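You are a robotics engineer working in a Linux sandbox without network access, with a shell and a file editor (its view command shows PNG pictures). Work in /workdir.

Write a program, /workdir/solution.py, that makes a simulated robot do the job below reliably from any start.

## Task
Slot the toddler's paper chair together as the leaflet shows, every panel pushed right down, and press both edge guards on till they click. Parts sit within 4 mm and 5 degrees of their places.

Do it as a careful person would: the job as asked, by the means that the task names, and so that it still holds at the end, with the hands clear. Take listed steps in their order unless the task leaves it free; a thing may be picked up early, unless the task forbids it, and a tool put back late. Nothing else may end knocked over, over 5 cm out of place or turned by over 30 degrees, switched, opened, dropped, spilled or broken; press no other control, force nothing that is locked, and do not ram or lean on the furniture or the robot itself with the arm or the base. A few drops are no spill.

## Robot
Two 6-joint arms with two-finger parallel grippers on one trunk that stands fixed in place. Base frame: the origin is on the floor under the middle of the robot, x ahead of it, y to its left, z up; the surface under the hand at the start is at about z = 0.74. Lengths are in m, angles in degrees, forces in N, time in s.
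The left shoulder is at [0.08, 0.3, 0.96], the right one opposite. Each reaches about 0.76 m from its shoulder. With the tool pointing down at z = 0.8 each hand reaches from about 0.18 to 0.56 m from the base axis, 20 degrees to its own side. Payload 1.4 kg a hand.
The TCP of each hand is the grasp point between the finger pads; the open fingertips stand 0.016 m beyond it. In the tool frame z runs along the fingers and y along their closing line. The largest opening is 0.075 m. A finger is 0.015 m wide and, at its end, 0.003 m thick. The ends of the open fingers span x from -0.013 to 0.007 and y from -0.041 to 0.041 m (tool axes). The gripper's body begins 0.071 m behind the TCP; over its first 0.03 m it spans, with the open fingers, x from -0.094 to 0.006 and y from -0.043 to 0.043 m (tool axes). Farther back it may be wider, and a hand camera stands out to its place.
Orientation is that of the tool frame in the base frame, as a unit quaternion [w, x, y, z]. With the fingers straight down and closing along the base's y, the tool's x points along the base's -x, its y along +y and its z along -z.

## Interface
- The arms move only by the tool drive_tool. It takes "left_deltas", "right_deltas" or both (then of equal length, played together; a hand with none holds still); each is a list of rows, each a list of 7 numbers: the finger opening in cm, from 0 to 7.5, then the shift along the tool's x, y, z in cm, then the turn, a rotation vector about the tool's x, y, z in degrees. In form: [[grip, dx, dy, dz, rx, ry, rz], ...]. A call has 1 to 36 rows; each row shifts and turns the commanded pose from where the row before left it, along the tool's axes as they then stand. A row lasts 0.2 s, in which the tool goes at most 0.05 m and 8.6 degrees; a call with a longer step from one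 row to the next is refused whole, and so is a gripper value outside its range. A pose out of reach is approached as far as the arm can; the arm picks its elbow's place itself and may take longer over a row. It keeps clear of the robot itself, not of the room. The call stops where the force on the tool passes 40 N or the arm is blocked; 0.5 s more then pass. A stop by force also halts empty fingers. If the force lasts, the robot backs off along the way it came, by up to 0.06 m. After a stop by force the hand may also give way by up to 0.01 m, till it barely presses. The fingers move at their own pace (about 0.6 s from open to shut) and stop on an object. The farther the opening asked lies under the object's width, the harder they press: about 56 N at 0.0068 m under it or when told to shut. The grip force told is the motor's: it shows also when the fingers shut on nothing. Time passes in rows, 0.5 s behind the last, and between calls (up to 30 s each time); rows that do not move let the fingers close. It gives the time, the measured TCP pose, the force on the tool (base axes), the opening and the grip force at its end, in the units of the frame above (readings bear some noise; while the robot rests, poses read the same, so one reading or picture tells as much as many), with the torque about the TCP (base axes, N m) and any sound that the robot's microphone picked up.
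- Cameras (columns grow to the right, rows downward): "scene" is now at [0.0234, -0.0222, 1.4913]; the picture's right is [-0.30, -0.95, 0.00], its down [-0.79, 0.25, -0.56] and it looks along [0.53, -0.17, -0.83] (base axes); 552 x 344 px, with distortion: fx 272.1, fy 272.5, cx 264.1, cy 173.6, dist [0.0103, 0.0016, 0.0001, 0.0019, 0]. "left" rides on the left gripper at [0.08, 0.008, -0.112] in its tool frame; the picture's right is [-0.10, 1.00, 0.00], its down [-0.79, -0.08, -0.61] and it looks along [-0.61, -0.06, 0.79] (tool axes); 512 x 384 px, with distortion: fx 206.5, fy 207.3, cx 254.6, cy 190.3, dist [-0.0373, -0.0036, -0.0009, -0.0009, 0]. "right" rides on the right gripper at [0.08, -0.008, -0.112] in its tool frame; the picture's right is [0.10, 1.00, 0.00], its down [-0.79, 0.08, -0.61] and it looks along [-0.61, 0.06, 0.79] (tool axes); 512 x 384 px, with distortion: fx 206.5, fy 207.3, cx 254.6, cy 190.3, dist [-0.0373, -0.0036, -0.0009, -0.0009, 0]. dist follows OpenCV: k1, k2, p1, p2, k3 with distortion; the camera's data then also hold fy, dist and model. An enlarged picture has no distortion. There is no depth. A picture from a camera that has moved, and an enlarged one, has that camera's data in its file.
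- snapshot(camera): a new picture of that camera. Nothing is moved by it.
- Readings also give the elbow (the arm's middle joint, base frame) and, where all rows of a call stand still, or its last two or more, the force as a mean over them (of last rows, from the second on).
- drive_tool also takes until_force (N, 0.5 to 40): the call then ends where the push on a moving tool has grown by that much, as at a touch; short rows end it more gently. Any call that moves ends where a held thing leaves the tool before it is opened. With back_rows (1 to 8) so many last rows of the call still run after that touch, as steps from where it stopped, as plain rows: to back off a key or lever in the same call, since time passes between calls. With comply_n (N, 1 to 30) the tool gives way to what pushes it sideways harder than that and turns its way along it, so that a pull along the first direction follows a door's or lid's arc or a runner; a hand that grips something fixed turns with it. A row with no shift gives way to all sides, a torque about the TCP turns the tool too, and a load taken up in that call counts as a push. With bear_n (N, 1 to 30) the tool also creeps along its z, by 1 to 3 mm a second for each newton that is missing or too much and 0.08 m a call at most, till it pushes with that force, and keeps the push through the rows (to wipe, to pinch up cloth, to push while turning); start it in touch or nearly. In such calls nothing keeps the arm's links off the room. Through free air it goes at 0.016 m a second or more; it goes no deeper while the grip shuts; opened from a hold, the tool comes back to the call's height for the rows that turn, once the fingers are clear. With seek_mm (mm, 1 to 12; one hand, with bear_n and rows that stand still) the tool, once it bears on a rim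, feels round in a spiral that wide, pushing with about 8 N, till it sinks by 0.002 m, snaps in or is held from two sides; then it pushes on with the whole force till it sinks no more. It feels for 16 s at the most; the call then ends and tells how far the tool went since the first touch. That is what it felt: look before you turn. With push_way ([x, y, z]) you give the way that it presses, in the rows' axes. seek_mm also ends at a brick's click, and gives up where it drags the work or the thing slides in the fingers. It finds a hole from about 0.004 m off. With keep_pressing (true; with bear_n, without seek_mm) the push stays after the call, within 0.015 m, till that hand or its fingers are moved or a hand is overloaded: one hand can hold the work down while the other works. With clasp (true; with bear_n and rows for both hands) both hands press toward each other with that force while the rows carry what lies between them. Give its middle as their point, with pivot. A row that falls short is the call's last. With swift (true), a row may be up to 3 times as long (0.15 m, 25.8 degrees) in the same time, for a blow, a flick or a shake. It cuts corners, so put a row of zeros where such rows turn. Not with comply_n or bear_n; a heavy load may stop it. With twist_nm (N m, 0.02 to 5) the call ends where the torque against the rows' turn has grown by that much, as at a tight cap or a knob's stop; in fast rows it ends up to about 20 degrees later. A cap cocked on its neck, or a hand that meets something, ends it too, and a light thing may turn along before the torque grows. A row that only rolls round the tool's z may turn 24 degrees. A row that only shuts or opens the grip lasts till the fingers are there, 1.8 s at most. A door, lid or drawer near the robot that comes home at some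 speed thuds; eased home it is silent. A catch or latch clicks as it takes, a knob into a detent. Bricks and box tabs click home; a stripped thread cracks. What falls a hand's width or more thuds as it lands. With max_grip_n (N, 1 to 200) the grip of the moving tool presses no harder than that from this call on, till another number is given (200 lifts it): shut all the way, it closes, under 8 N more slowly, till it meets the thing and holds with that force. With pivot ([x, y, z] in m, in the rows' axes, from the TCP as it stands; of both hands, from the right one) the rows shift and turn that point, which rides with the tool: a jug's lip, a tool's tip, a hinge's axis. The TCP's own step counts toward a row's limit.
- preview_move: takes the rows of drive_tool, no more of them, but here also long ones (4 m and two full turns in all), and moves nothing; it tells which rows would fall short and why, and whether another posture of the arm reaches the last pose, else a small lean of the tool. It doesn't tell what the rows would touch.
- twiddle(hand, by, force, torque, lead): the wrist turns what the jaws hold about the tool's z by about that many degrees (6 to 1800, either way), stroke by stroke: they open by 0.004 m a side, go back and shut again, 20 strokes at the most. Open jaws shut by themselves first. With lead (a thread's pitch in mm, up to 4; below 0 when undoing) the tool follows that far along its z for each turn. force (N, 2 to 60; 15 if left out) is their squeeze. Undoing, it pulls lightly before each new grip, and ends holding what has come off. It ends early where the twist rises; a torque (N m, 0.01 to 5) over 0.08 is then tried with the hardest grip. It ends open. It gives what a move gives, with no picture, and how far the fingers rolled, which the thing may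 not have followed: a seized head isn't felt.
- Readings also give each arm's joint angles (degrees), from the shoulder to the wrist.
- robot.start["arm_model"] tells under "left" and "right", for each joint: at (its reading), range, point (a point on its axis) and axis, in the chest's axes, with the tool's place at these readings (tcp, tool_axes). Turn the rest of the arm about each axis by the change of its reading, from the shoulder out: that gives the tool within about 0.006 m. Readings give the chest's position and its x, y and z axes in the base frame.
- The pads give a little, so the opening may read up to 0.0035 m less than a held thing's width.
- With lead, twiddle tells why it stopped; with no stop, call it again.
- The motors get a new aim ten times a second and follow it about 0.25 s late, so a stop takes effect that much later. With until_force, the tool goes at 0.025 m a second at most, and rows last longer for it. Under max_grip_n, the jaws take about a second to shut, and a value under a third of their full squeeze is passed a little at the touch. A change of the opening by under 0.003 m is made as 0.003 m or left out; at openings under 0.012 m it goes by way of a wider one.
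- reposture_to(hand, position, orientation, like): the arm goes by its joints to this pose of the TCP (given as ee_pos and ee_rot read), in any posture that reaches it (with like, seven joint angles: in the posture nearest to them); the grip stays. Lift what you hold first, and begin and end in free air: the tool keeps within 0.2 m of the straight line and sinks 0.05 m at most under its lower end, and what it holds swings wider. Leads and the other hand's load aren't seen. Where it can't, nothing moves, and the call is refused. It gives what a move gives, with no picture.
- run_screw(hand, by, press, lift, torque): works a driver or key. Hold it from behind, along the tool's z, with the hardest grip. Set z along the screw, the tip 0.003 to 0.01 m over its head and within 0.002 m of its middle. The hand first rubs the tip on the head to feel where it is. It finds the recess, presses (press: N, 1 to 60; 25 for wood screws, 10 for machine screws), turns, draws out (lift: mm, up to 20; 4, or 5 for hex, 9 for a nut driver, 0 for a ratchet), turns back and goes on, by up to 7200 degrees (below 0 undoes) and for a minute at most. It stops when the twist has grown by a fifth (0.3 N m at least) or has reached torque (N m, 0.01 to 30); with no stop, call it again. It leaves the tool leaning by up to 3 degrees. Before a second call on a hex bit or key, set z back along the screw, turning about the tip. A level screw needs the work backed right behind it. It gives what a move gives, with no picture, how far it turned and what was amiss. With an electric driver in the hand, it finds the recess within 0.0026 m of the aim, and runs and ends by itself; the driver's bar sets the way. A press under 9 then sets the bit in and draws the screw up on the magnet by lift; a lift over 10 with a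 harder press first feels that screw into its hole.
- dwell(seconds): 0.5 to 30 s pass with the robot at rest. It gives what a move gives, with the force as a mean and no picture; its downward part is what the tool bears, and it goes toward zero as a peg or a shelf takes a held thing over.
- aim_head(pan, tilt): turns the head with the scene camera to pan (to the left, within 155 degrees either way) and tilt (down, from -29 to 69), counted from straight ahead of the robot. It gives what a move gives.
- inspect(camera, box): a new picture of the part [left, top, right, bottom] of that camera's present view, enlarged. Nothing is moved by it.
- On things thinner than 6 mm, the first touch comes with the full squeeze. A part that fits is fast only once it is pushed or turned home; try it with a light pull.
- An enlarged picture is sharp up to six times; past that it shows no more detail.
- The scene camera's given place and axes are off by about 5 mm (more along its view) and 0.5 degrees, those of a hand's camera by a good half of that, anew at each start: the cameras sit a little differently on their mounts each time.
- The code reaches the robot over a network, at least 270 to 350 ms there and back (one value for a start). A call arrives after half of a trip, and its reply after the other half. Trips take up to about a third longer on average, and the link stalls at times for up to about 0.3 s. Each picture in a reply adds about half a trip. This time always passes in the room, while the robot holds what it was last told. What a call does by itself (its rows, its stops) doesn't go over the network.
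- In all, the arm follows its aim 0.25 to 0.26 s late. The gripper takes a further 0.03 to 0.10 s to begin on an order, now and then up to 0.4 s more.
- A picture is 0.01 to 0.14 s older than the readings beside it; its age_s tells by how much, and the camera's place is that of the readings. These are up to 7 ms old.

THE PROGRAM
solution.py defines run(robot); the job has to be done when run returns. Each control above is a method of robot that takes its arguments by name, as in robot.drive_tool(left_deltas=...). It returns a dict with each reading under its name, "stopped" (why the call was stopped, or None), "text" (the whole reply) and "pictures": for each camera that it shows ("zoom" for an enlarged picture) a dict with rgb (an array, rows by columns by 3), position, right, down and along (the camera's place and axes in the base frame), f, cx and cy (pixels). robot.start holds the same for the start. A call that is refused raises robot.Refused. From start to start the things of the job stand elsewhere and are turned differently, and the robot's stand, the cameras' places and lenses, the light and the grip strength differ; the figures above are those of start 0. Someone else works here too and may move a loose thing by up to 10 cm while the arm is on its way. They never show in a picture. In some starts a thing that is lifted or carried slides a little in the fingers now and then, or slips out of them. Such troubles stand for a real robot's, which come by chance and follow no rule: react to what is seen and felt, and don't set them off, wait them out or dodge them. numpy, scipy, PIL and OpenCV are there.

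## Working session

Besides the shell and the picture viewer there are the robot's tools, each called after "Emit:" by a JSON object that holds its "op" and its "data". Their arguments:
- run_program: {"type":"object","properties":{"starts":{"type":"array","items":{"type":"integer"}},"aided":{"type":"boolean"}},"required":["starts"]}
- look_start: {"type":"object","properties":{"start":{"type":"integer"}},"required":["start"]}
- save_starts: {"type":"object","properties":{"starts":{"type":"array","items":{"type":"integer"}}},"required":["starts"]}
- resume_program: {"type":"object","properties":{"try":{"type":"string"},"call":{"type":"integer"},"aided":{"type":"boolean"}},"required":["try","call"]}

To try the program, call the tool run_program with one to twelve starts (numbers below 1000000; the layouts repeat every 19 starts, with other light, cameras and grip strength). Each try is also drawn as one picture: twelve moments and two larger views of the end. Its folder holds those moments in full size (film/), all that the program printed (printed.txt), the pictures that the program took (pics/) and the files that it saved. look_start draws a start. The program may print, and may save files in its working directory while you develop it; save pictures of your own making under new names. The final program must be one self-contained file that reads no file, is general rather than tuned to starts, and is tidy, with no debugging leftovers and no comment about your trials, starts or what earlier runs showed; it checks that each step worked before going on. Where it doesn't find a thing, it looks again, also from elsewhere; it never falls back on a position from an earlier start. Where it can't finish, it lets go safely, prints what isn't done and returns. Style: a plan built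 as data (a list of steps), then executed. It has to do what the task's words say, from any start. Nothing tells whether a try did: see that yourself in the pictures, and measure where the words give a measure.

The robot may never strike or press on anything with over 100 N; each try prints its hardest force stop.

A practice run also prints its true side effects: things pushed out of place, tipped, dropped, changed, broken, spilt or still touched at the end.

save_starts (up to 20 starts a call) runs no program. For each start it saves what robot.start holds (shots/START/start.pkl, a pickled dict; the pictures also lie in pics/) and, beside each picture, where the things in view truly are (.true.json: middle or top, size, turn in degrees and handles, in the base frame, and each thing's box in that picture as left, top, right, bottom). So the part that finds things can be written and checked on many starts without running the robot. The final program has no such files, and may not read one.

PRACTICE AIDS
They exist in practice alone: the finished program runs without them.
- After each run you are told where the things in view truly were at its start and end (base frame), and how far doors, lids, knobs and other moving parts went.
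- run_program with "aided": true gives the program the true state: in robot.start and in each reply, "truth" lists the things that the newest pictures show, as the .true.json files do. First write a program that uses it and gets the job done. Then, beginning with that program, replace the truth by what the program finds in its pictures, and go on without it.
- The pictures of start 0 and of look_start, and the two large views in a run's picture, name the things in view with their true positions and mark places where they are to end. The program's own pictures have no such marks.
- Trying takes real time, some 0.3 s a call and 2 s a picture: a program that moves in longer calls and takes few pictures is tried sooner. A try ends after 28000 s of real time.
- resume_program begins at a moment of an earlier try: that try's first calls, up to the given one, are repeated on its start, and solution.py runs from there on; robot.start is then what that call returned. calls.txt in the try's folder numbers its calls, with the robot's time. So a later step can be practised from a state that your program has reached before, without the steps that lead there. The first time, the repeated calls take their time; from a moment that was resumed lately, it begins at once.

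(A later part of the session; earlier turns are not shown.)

Emit:
{"op": "run_program", "data": {"starts": [8,11,6,14], "aided": true}}

```text
start 8: the program ran to its end; ended at 239 s after 157 calls; force stops 0; side effects: tc seat0 is still touched; picture: runs/010_start8/film.png
truly, at the start (base frame, m): toddler chair frame middle [0.421, 0.05, 0.912], turned -86.0 degrees; slotted cross bar middle [0.384, 0.282, 0.794], turned 2.0 degrees; slotted cross bar middle [0.385, 0.248, 0.794], turned 2.0 degrees; seat rib middle [0.419, 0.386, 0.784], turned 2.0 degrees; seat rib middle [0.421, 0.352, 0.784], turned 2.0 degrees; seat rib middle [0.422, 0.318, 0.784], turned 2.0 degrees; back slat middle [0.376, 0.452, 0.775], turned 2.0 degrees; back slat middle [0.378, 0.418, 0.775], turned 2.0 degrees; back slat middle [0.375, 0.486, 0.775], turned 2.0 degrees; seat channel middle [0.391, -0.141, 0.775], turned 3.0 degrees; seat channel middle [0.395, -0.213, 0.775], turned 3.0 degrees; seat channel middle [0.399, -0.285, 0.775], turned 3.0 degrees; seat channel middle [0.403, -0.357, 0.775], turned 3.0 degrees; edge guard middle [0.26, 0.375, 0.757], turned -88.0 degrees; edge guard middle [0.262, 0.327, 0.757], turned -88.0 degrees; seat board middle [0.397, -0.249, 0.744], turned -87.0 degrees
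truly, at the end (base frame, m): toddler chair frame middle [0.424, 0.049, 0.912], turned -86.0 degrees; slotted cross bar middle [0.317, 0.04, 0.849], turned -86.0 degrees; slotted cross bar middle [0.466, 0.052, 0.849], turned -86.0 degrees; seat rib middle [0.388, 0.105, 0.859], turned 5.0 degrees; seat rib middle [0.385, 0.046, 0.894], turned 4.0 degrees; seat rib middle [0.397, -0.014, 0.859], turned 4.0 degrees; back slat middle [0.376, 0.452, 0.775], turned 2.0 degrees; back slat middle [0.378, 0.418, 0.775], turned 2.0 degrees; back slat middle [0.375, 0.486, 0.775], turned 2.0 degrees; seat channel middle [0.193, -0.196, 1.315], turned -4.0 degrees; seat channel middle [0.395, -0.213, 0.775], turned 3.0 degrees; seat channel middle [0.399, -0.285, 0.775], turned 3.0 degrees; seat channel middle [0.403, -0.357, 0.775], turned 3.0 degrees; edge guard middle [0.26, 0.375, 0.757], turned -88.0 degrees; edge guard middle [0.262, 0.327, 0.757], turned -88.0 degrees; panel stand middle [0.38, 0.367, 0.752], turned -88.0 degrees
frame [0.4209 0.0486 0.74  ] 4.4 fix 0.2 -1.5 -3.2 -0.1 -0.1 0.1
   guard 0.67 [0.257 0.373 0.757] -178 [ 0. -0.  1.]
   guard 0.49 [0.259 0.325 0.757] -177 [ 0. -0.  1.]
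rear bar
   lowered None [ 0.5 -0.1  0.9  0.3 -0.4 -0.2] [-0.3, 0.8, 1.5]
   seated [-1.   0.2  0.5 -0.8  0.   0.1]
front bar
   lowered None [ 1.3 -0.5  1.   0.3 -0.5 -0. ] [-0.7, -1.5, 3.7]
   seated [ 0.8  1.3  0.5 -0.7 -0.2 -0.2]
right rib
   lowered None [ 0.8 -1.1  1.4 -0.3 -0.2  0.1] [-0.3, -0.5, 2.3]
   seated [ 0.7  0.1 -0.1  0.1  0.7  0.1]
middle rib
   lowered stopped in row 5 (left hand): the force on the tool changed by as much as was asked; the commanded pose now lies on the row's line, as far along as the tool got [-2.4  0.7 36.3 -0.3 -0.1 -0.3] [-0.6, 0.1, -0.2]
   seated [ 0.5  1.1  0.3  0.2  0.  -0.1]
left rib
   lowered None [ 1.2 -0.9  0.8 -0.1 -0.4  0.2] [-2.2, 0.1, 2.3]
   seated [ 1.4 -1.2 -0.9 -0.1  0.3  0.2]
channel
^^^^^^^^^^^^^^^
  File "solution.py", line 1116, in close_in
    views = cell.observe(hand, points(), loose, detail())
  File "solution.py", line 1539, in _observe
    return _observe0(s, hand, *a, **k)
  File "solution.py", line 962, in observe
    raise Trouble(f"the {hand.side} hand's camera does not show what it should")
<run_path>.Trouble: the right hand's camera does not show what it should

   T ss bar [-107   -2  109] 0.0 0;   T ss bar [ 42   0 109] 0.0 0;   T at rib [-32  58 119] 91.0 0;   T at rib [-39   0 154] 90.0 0;   T at rib [-31 -61 119] 90.0 0;

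start 11: the program ran to its end; ended at 23 s after 15 calls; force stops 0; side effects: none; picture: runs/010_start11/film.png
truly, at the start (base frame, m): toddler chair frame middle [0.492, -0.004, 0.912], turned -87.0 degrees; slotted cross bar middle [0.441, 0.235, 0.794], turned -4.0 degrees; slotted cross bar middle [0.438, 0.201, 0.794], turned -4.0 degrees; seat rib middle [0.487, 0.334, 0.784], turned -4.0 degrees; seat rib middle [0.485, 0.3, 0.784], turned -4.0 degrees; seat rib middle [0.483, 0.266, 0.784], turned -4.0 degrees; back slat middle [0.452, 0.404, 0.775], turned -4.0 degrees; back slat middle [0.449, 0.37, 0.775], turned -4.0 degrees; back slat middle [0.454, 0.438, 0.775], turned -4.0 degrees; seat channel middle [0.459, -0.224, 0.775], turned -1.0 degrees; seat channel middle [0.457, -0.296, 0.775], turned -1.0 degrees; seat channel middle [0.455, -0.368, 0.775], turned -1.0 degrees; seat channel middle [0.454, -0.44, 0.775], turned -1.0 degrees; edge guard middle [0.327, 0.34, 0.757], turned -94.0 degrees; edge guard middle [0.324, 0.292, 0.757], turned -94.0 degrees; panel stand middle [0.446, 0.319, 0.752], turned -94.0 degrees
truly, at the end (base frame, m): toddler chair frame middle [0.492, -0.004, 0.912], turned -87.0 degrees; slotted cross bar middle [0.441, 0.235, 0.794], turned -4.0 degrees; slotted cross bar middle [0.438, 0.201, 0.794], turned -4.0 degrees; seat rib middle [0.487, 0.334, 0.784], turned -4.0 degrees; seat rib middle [0.485, 0.3, 0.784], turned -4.0 degrees; seat rib middle [0.483, 0.266, 0.784], turned -4.0 degrees; back slat middle [0.452, 0.404, 0.775], turned -4.0 degrees; back slat middle [0.449, 0.37, 0.775], turned -4.0 degrees; back slat middle [0.454, 0.438, 0.775], turned -4.0 degrees; seat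 channel middle [0.459, -0.224, 0.775], turned -1.0 degrees; seat channel middle [0.457, -0.296, 0.775], turned -1.0 degrees; seat channel middle [0.455, -0.368, 0.775], turned -1.0 degrees; seat channel middle [0.454, -0.44, 0.775], turned -1.0 degrees; edge guard middle [0.327, 0.34, 0.757], turned -94.0 degrees; edge guard middle [0.324, 0.292, 0.757], turned -94.0 degrees; panel stand middle [0.446, 0.319, 0.752], turned -94.0 degrees
frame [ 0.4913 -0.0008  0.74  ] 2.7 fix -0.5 -0.9 0.6 -0.4 0.1 -0.1
   guard 0.7 [0.326 0.343 0.757] 177 [ 0. -0.  1.]
   guard 0.63 [0.323 0.296 0.757] 177 [ 0. -0.  1.]
rear bar
^^^^^^^^^^^^^^^^
  File "solution.py", line 1116, in close_in
    views = cell.observe(hand, points(), loose, detail())
  File "solution.py", line 1539, in _observe
    return _observe0(s, hand, *a, **k)
  File "solution.py", line 962, in observe
    raise Trouble(f"the {hand.side} hand's camera does not show what it should")
<run_path>.Trouble: the left hand's camera does not show what it should

start 6: the program ran to its end; ended at 11 s after 7 calls; force stops 0; side effects: none; picture: runs/010_start6/film.png
truly, at the start (base frame, m): toddler chair frame middle [0.471, 0.028, 0.912], turned -87.0 degrees; slotted cross bar middle [0.447, 0.246, 0.794], turned 5.0 degrees; slotted cross bar middle [0.45, 0.212, 0.794], turned 5.0 degrees; seat rib middle [0.477, 0.351, 0.784], turned 5.0 degrees; seat rib middle [0.481, 0.317, 0.784], turned 5.0 degrees; seat rib middle [0.484, 0.283, 0.784], turned 5.0 degrees; back slat middle [0.431, 0.415, 0.775], turned 5.0 degrees; back slat middle [0.435, 0.381, 0.775], turned 5.0 degrees; back slat middle [0.428, 0.449, 0.775], turned 5.0 degrees; seat channel middle [0.41, -0.177, 0.771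], turned 176.0 degrees; seat channel middle [0.456, -0.295, 0.775], turned -4.0 degrees; seat channel middle [0.451, -0.367, 0.775], turned -4.0 degrees; seat channel middle [0.446, -0.439, 0.775], turned -4.0 degrees; edge guard middle [0.319, 0.333, 0.757], turned -85.0 degrees; edge guard middle [0.323, 0.285, 0.757], turned -85.0 degrees; panel stand middle [0.439, 0.331, 0.752], turned -85.0 degrees
truly, at the end (base frame, m): toddler chair frame middle [0.471, 0.028, 0.912], turned -87.0 degrees; slotted cross bar middle [0.447, 0.246, 0.794], turned 5.0 degrees; slotted cross bar middle [0.45, 0.212, 0.794], turned 5.0 degrees; seat rib middle [0.477, 0.351, 0.784], turned 5.0 degrees; seat rib middle [0.481, 0.317, 0.784], turned 5.0 degrees; seat rib middle [0.484, 0.283, 0.784], turned 5.0 degrees; back slat middle [0.431, 0.415, 0.775], turned 5.0 degrees; back slat middle [0.435, 0.381, 0.775], turned 5.0 degrees; back slat middle [0.428, 0.449, 0.775], turned 5.0 degrees; seat channel middle [0.41, -0.177, 0.771], turned 176.0 degrees; seat channel middle [0.456, -0.295, 0.775], turned -4.0 degrees; seat channel middle [0.451, -0.367, 0.775], turned -4.0 degrees; seat channel middle [0.446, -0.439, 0.775], turned -4.0 degrees; edge guard middle [0.319, 0.333, 0.757], turned -85.0 degrees; edge guard middle [0.323, 0.285, 0.757], turned -85.0 degrees; panel stand middle [0.439, 0.331, 0.752], turned -85.0 degrees
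y", line 1578, in run
    cell.begin(); _check(cell,'begin')
    ~~~~~~~~~~^^
  File "solution.py", line 1048, in begin
    self.survey()
    ~~~~~~~~~~~^^
  File "solution.py", line 1028, in survey
    self.find_channels(missing)
    ~~~~~~~~~~~~~~~~~~^^^^^^^^^
  File "solution.py", line 1018, in find_channels
    raise Trouble("a channel is not found")
<run_path>.Trouble: a channel is not found

start 14: the program ran to its end; ended at 189 s after 114 calls; force stops 0; side effects: none; picture: runs/010_start14/film.png
truly, at the start (base frame, m): toddler chair frame middle [0.496, 0.012, 0.912], turned -91.0 degrees; slotted cross bar middle [0.485, 0.243, 0.794], turned -9.0 degrees; slotted cross bar middle [0.48, 0.21, 0.794], turned -9.0 degrees; seat rib middle [0.54, 0.338, 0.784], turned -9.0 degrees; seat rib middle [0.535, 0.304, 0.784], turned -9.0 degrees; seat rib middle [0.53, 0.271, 0.784], turned -9.0 degrees; back slat middle [0.511, 0.411, 0.775], turned -9.0 degrees; back slat middle [0.506, 0.378, 0.775], turned -9.0 degrees; back slat middle [0.517, 0.445, 0.775], turned -9.0 degrees; seat channel middle [0.531, -0.22, 0.771], turned 175.0 degrees; seat channel middle [0.497, -0.322, 0.775], turned 0.0 degrees; seat channel middle [0.497, -0.394, 0.775], turned 0.0 degrees; seat channel middle [0.497, -0.466, 0.775], turned 0.0 degrees; edge guard middle [0.359, 0.363, 0.755], turned 88.0 degrees; edge guard middle [0.357, 0.308, 0.755], turned 80.0 degrees; seat board middle [0.497, -0.358, 0.744], turned -90.0 degrees
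truly, at the end (base frame, m): toddler chair frame middle [0.495, 0.012, 0.912], turned -91.0 degrees; slotted cross bar middle [0.485, 0.243, 0.794], turned -9.0 degrees; slotted cross bar middle [0.48, 0.21, 0.794], turned -9.0 degrees; seat rib middle [0.54, 0.338, 0.784], turned -9.0 degrees; seat rib middle [0.535, 0.304, 0.784], turned -9.0 degrees; seat rib middle [0.53, 0.271, 0.784], turned -9.0 degrees; back slat middle [0.578, 0.01, 0.936], turned -91.0 degrees; back slat middle [0.6, 0.009, 0.99], turned -91.0 degrees; back slat middle [0.516, 0.445, 0.775], turned -9.0 degrees; seat channel middle [0.531, -0.22, 0.771], turned 175.0 degrees; seat channel middle [0.497, -0.322, 0.775], turned 0.0 degrees; seat channel middle [0.497, -0.394, 0.775], turned 0.0 degrees; seat channel middle [0.497, -0.466, 0.775], turned 0.0 degrees; edge guard middle [0.359, 0.363, 0.755], turned 88.0 degrees; edge guard middle [0.357, 0.308, 0.755], turned 79.0 degrees
frame [0.4974 0.0141 0.74  ] -1.4 fix -0.5 -2.3 1.7 -0.7 0.1 -0.1
   guard 0.8 [0.362 0.366 0.756] 138 [ 0. -1. -0.]
   guard 0.75 [0.359 0.31  0.756] 166 [ 0. -1. -0.]
green
   edge grip 15.0 [ 0.    -0.006 -0.   ] [0. 1. 0.] [-1.  0. -0.]
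   lowered None [-0.7 -0.1 24.7  0.4  0.6 -0.1] [-0.7, 0.0, 0.0]
   seated [-0.1 -1.5  0.2  0.  -0.  -0. ]
yellow
   edge grip 7.1 [ 0.    -0.006 -0.   ] [0. 1. 0.] [-1.  0. -0.]
   lowered None [ 0.4  0.5 22.5  0.4  0.2 -0. ] [-0.1, 0.5, 0.4]
   seated [ 0.9  0.  -0.8 -0.3  0.1  0.1]
   T k slat [ 83  -1 196] 0.0 0;   T k slat [105  -1 250] 0.0 0;
```

```bash
cd /workdir/runs; for s in 8 11 14; do echo $s; cut -c1-170 010_start$s/notes.txt; done
```

```text
8
== checkpoint begin call 6 clock 4.7 07:25:00
obs 11 l hand 0.3 1.3 2.8 -1.3 -0.8 1.0 | hold  | all 0.79/1143 0.85/1354 part 0.00/0 0.00/0 | fr -0.3 -0.0
obs 14 l hand -3.2 -1.0 -2.3 -0.3 -0.2 0.0 | hold  | all 0.75/971 0.83/669 part 0.84/80 0.88/154 | fr 0.1 -0.0 
obs 17 l hand 0.5 -0.9 0.1 0.1 -0.1 0.1 | hold  | all 0.75/892 0.83/603 part 0.80/81 0.93/134 | fr -0.0 -0.0
obs 26 l hand -4.3 -1.3 5.1 -0.2 0.9 -0.1 | hold -1.0 -0.7 1.6 -0.2 0.1 0.2 | all 0.83/447 0.90/922 part 0.67/42 0.94/165 | fr 0.1 0.1 -
obs 31 l hand -1.6 -1.0 1.1 0.2 0.0 0.3 | hold -0.3 0.4 -0.2 -0.1 -0.1 0.1 | all 0.77/379 0.90/911 part 0.59/44 0.93/166 | fr 0.0 -0.0 
obs 37 l hand 1.1 0.7 -1.6 -0.4 0.1 0.0 | hold  | all 0.80/332 0.90/935 part 0.88/72 0.95/164 | fr 0.7 0.1 -
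== checkpoint 0 call 37 clock 56.4 07:27:25
obs 40 l hand -0.2 -1.3 0.8 0.2 -0.1 0.1 | hold  | all 0.79/929 0.85/874 part 0.86/81 0.90/158 | fr 0.0 -0.1 
obs 43 l hand 0.2 0.1 0.4 -0.0 0.0 -0.0 | hold  | all 0.77/844 0.85/835 part 0.85/81 0.92/141 | fr -0.0 -0.0
obs 50 l hand -3.1 0.2 1.7 -0.2 0.3 0.0 | hold 0.9 0.1 1.5 -0.2 0.2 0.4 | all 0.81/472 0.86/521 part 0.76/45 0.89/144 | fr 0.1 0.2 -
obs 53 l hand -0.9 -0.6 0.8 0.2 0.1 0.2 | hold 0.2 0.1 -0.3 -0.2 -0.0 -0.1 | all 0.80/411 0.88/474 part 0.69/45 0.87/138 | fr -0.1 0.1 
obs 60 l hand -0.4 0.2 -0.1 -0.1 0.1 -0.3 | hold  | all 0.77/415 0.87/646 part 0.73/74 0.88/147 | fr 0.3 -0.4 
== checkpoint 1 call 60 clock 92.5 07:29:32
obs 63 l hand 0.8 1.6 0.4 -0.2 0.1 -0.4 | hold  | all 0.77/725 0.87/668 part 0.61/117 0.89/147 | fr -0.2 -0.2
obs 67 l hand -0.3 0.2 0.2 0.0 -0.0 0.0 | hold  | all 0.78/665 0.87/616 part 0.60/97 0.90/127 | fr -0.0 -0.0
obs 73 l hand 1.0 -0.9 3.8 -0.8 -0.3 0.2 | hold 0.3 1.2 1.2 0.2 0.9 0.0 | all 0.82/885 0.91/516 part 0.69/61 0.67/3 | fr 0.2 0.3 -
obs 77 l hand 0.9 -1.4 0.1 0.0 -0.0 0.2 | hold 0.0 -0.1 0.4 -0.0 -0.0 0.0 | all 0.81/818 0.91/487 part 0.70/61 0.67/3 | fr 0.1 0.1 -
obs 83 l hand -1.2 1.1 0.5 -0.2 -0.0 -0.2 | hold  | all 0.76/808 0.78/442 part 0.69/106 0.58/19 | fr -0.0 0.1 
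== checkpoint 2 call 83 clock 129.3 07:31:34
obs 86 l hand 0.5 -0.7 0.4 0.1 0.1 0.1 | hold  | all 0.81/645 0.83/627 part 0.71/89 0.91/150 | fr -0.2 -0.4
obs 90 l hand -0.2 0.1 0.3 0.0 -0.0 -0.0 | hold  | all 0.79/624 0.82/578 part 0.65/101 0.89/129 | fr 0.0 -0.0 
obs 96 l hand -0.1 0.1 -0.5 0.1 -0.1 -0.2 | hold 3.0 0.8 1.1 0.4 2.0 0.2 | all 0.80/1044 0.83/932 part 0.70/67 0.89/9 | fr 0.4 0.2 -
obs 103 l hand 0.5 -0.6 -0.0 0.0 -0.0 0.1 | hold 0.6 0.0 0.6 0.0 0.2 -0.1 | all 0.78/980 0.81/845 part 0.69/67 0.64/11 | fr -0.0 -0.0
call 105 drive_tool ["stopped in row 5 (left hand): the force on the tool changed by as much as was asked; the commanded pose now lies on the row's line, as far along as 
obs 109 l hand 0.4 -0.4 -0.0 0.1 0.0 0.1 | hold  | all 0.76/1059 0.78/841 part 0.58/72 0.63/27 | fr 1.4 -0.5 
== checkpoint 3 call 109 clock 164.8 07:33:25
obs 112 l hand 0.5 0.6 0.1 0.0 0.1 -0.1 | hold  | all 0.82/559 0.83/525 part 0.62/104 0.92/155 | fr -0.2 -0.4
obs 115 l hand -0.2 0.4 0.5 0.1 -0.1 -0.0 | hold  | all 0.82/531 0.82/494 part 0.63/104 0.90/142 | fr -0.0 -0.0
obs 123 l hand 0.2 -0.3 -0.2 0.1 -0.1 0.0 | hold -0.0 0.7 2.3 0.1 0.5 0.1 | all 0.70/1130 0.80/1070 part 0.66/68 0.96/27 | fr 0.3 0.2 -
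obs 130 l hand -0.8 1.2 0.3 -0.1 0.0 -0.2 | hold 0.5 -0.1 -0.1 -0.0 0.1 0.1 | all 0.68/1085 0.78/1009 part 0.64/70 1.00/23 | fr 0.0 -0.1 
obs 136 l hand -0.1 -0.3 0.7 0.0 -0.0 -0.0 | hold  | all 0.66/977 0.81/1018 part 0.79/77 0.73/45 | fr -0.0 0.1 
== checkpoint 4 call 136 clock 202.1 07:35:39
obs 140 r hand -3.4 4.0 -2.3 -1.3 -3.1 0.8 | hold  | all 0.67/1067 0.82/980 part 0.00/0 0.00/0 | fr 0.4 -0.3 
obs 143 r hand 0.9 0.2 -9.4 -0.1 -0.5 0.1 | hold  | all 0.74/488 0.80/766 part 1.00/50 0.88/74 | fr -0.1 0.0 
obs 147 r hand 0.7 -0.3 -0.1 -0.1 0.1 0.0 | hold  | all 0.85/348 0.80/759 part 1.00/52 0.87/71 | fr 0.0 0.0 0
obs 156 r hand 0.0 0.0 0.0 0.0 0.0 0.0 | hold 0.0 0.0 0.0 0.0 0.0 0.0 | all 0.00/0 0.80/2000 part 1.00/38 0.21/89 | fr -0.1 0.9 
11
== checkpoint begin call 6 clock 4.7 07:24:59
obs 11 l hand -0.3 2.2 2.2 1.3 5.5 -1.5 | hold  | all 0.79/1146 0.82/1394 part 0.00/0 0.00/0 | fr 0.0 -0.1 
obs 14 l hand 0.0 0.0 0.0 0.0 0.0 0.0 | hold  | all 0.39/849 0.78/553 part 0.50/80 0.91/112 | fr 0.4 -0.0 
14
== checkpoint begin call 6 clock 4.8 07:24:58
obs 11 l hand -0.7 1.4 -3.5 -0.4 0.2 2.9 | hold  | all 0.79/1293 0.85/1313 part 0.00/0 0.00/0 | fr 0.2 0.0 0
obs 14 l hand 5.0 -2.7 -0.1 0.3 -0.0 0.1 | hold  | all 0.78/927 0.88/1133 part 0.90/67 0.94/90 | fr 0.4 -0.4 
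obs 17 l hand -0.1 0.1 0.4 -0.0 -0.1 0.0 | hold  | all 0.77/863 0.89/1123 part 0.83/77 0.96/84 | fr -0.0 -0.0
obs 24 l hand 3.5 0.8 0.6 -0.9 0.2 0.5 | hold -0.0 -0.4 1.3 0.1 0.1 0.2 | all 0.82/1119 0.84/399 part 0.77/43 0.84/69 | fr -0.7 0.3 
obs 27 r hand -0.7 2.1 7.8 -0.1 -1.6 1.9 | hold  | all 0.81/414 0.80/264 part 0.98/57 0.87/60 | fr -0.2 -0.0
obs 31 r hand 0.6 -0.1 -0.1 -0.0 -0.0 0.0 | hold  | all 0.82/443 0.80/236 part 0.98/59 0.87/60 | fr -0.3 0.0 
obs 43 r hand -1.3 -0.8 0.2 0.1 0.0 0.0 | hold -1.3 -1.1 0.8 0.3 -0.1 0.4 | all 0.81/360 0.87/889 part 0.97/38 0.92/102 | fr 0.3 -0.0 
obs 46 r hand -2.0 -1.9 0.3 -0.1 -0.3 -0.3 | hold -0.7 -0.1 -0.7 0.2 0.3 0.0 | all 0.80/79 0.87/976 part 1.00/39 0.83/94 | fr 0.6 0.1 0
obs 50 r hand 0.3 0.5 -0.5 -0.3 0.1 0.8 | hold 2.3 0.8 -1.0 0.1 -1.3 -0.6 | all 0.56/41 0.88/880 part 0.95/40 0.86/94 | fr -0.2 0.0 
obs 58 r hand -0.8 0.1 0.3 -0.0 -0.2 -0.4 | hold -1.1 -1.0 0.2 -0.1 1.0 1.0 | all 0.92/37 0.86/839 part 1.00/39 0.83/90 | fr -0.1 0.1 
obs 62 r hand 0.2 0.9 -0.8 -0.1 0.1 -0.0 | hold  | all 0.92/155 0.87/853 part 1.00/44 0.84/85 | fr -0.0 -0.0
== checkpoint green call 62 clock 93.7 07:29:34
obs 67 l hand 0.7 1.5 -0.1 -0.1 -0.2 -0.2 | hold  | all 0.80/921 0.86/1237 part 0.86/79 0.78/100 | fr -0.3 -0.3
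obs 71 l hand -0.3 0.2 0.4 0.0 -0.0 0.1 | hold  | all 0.77/857 0.86/1235 part 0.79/72 0.80/93 | fr 0.0 0.1 0
obs 77 l hand 1.1 -0.7 -0.1 -0.2 -0.0 0.1 | hold -0.2 -1.2 1.6 0.1 -0.3 0.4 | all 0.83/1047 0.88/487 part 0.79/48 0.85/74 | fr 0.1 0.2 0
obs 80 r hand 0.4 0.7 -1.1 -0.1 0.1 0.0 | hold  | all 0.84/604 0.84/354 part 0.97/58 0.92/71 | fr 0.2 -0.0 
obs 84 r hand -0.1 -0.0 -0.0 -0.0 0.0 0.0 | hold  | all 0.83/617 0.83/305 part 0.98/59 0.90/68 | fr 0.1 -0.1 
obs 92 r hand -0.1 -0.5 0.8 0.1 -0.2 -0.1 | hold -0.4 -1.3 1.3 0.5 -0.1 0.2 | all 0.77/522 0.84/974 part 1.00/37 0.96/101 | fr 0.1 -0.0 
obs 95 r hand -0.5 1.0 -2.1 -0.2 0.4 0.2 | hold -1.1 -0.0 -1.1 0.3 -0.3 -0.1 | all 0.86/167 0.85/1162 part 1.00/39 0.84/93 | fr -0.3 0.1 
obs 100 r hand -1.2 -0.3 0.7 -0.0 -0.1 -0.1 | hold -0.0 0.4 -0.3 0.2 0.3 0.2 | all 0.83/149 0.85/1133 part 1.00/39 0.83/94 | fr -0.1 0.0 
obs 108 r hand 0.1 0.1 0.2 0.0 0.1 0.1 | hold -0.3 0.1 0.4 0.1 -0.2 -0.1 | all 0.75/103 0.87/1083 part 1.00/39 0.80/84 | fr 0.3 -0.0 
obs 112 r hand -1.2 -0.1 1.2 0.0 -0.2 -0.0 | hold  | all 0.88/190 0.88/1138 part 1.00/43 0.97/87 | fr -0.1 -0.1
== checkpoint yellow call 112 clock 178.2 07:33:51
```

```bash
cd /workdir; ls; ls dev dev/src; wc -l dev/src/*.py
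```

```text
dev
pics
runs
shots
solution.py
start0
dev:
build.py
calib.py
devwrap.py
dv.py
e2.py
e3.py
e4.py
ed.py
geo.py
lib0.py
mock.py
mont.py
reach.py
rect.py
sim.py
src
t1.py
t2.py
t3.py
t4.py
t5.py
t6.py
t7.py
x1.py
x2.py

dev/src:
10_base.py
20_shapes.py
30_vision.py
40_arm.py
50_hand.py
60_cell.py
70_panels.py
75_slats.py
80_guards.py
   70 dev/src/10_base.py
  126 dev/src/20_shapes.py
  288 dev/src/30_vision.py
  143 dev/src/40_arm.py
  236 dev/src/50_hand.py
  187 dev/src/60_cell.py
  145 dev/src/70_panels.py
  104 dev/src/75_slats.py
  175 dev/src/80_guards.py
 1474 total
```

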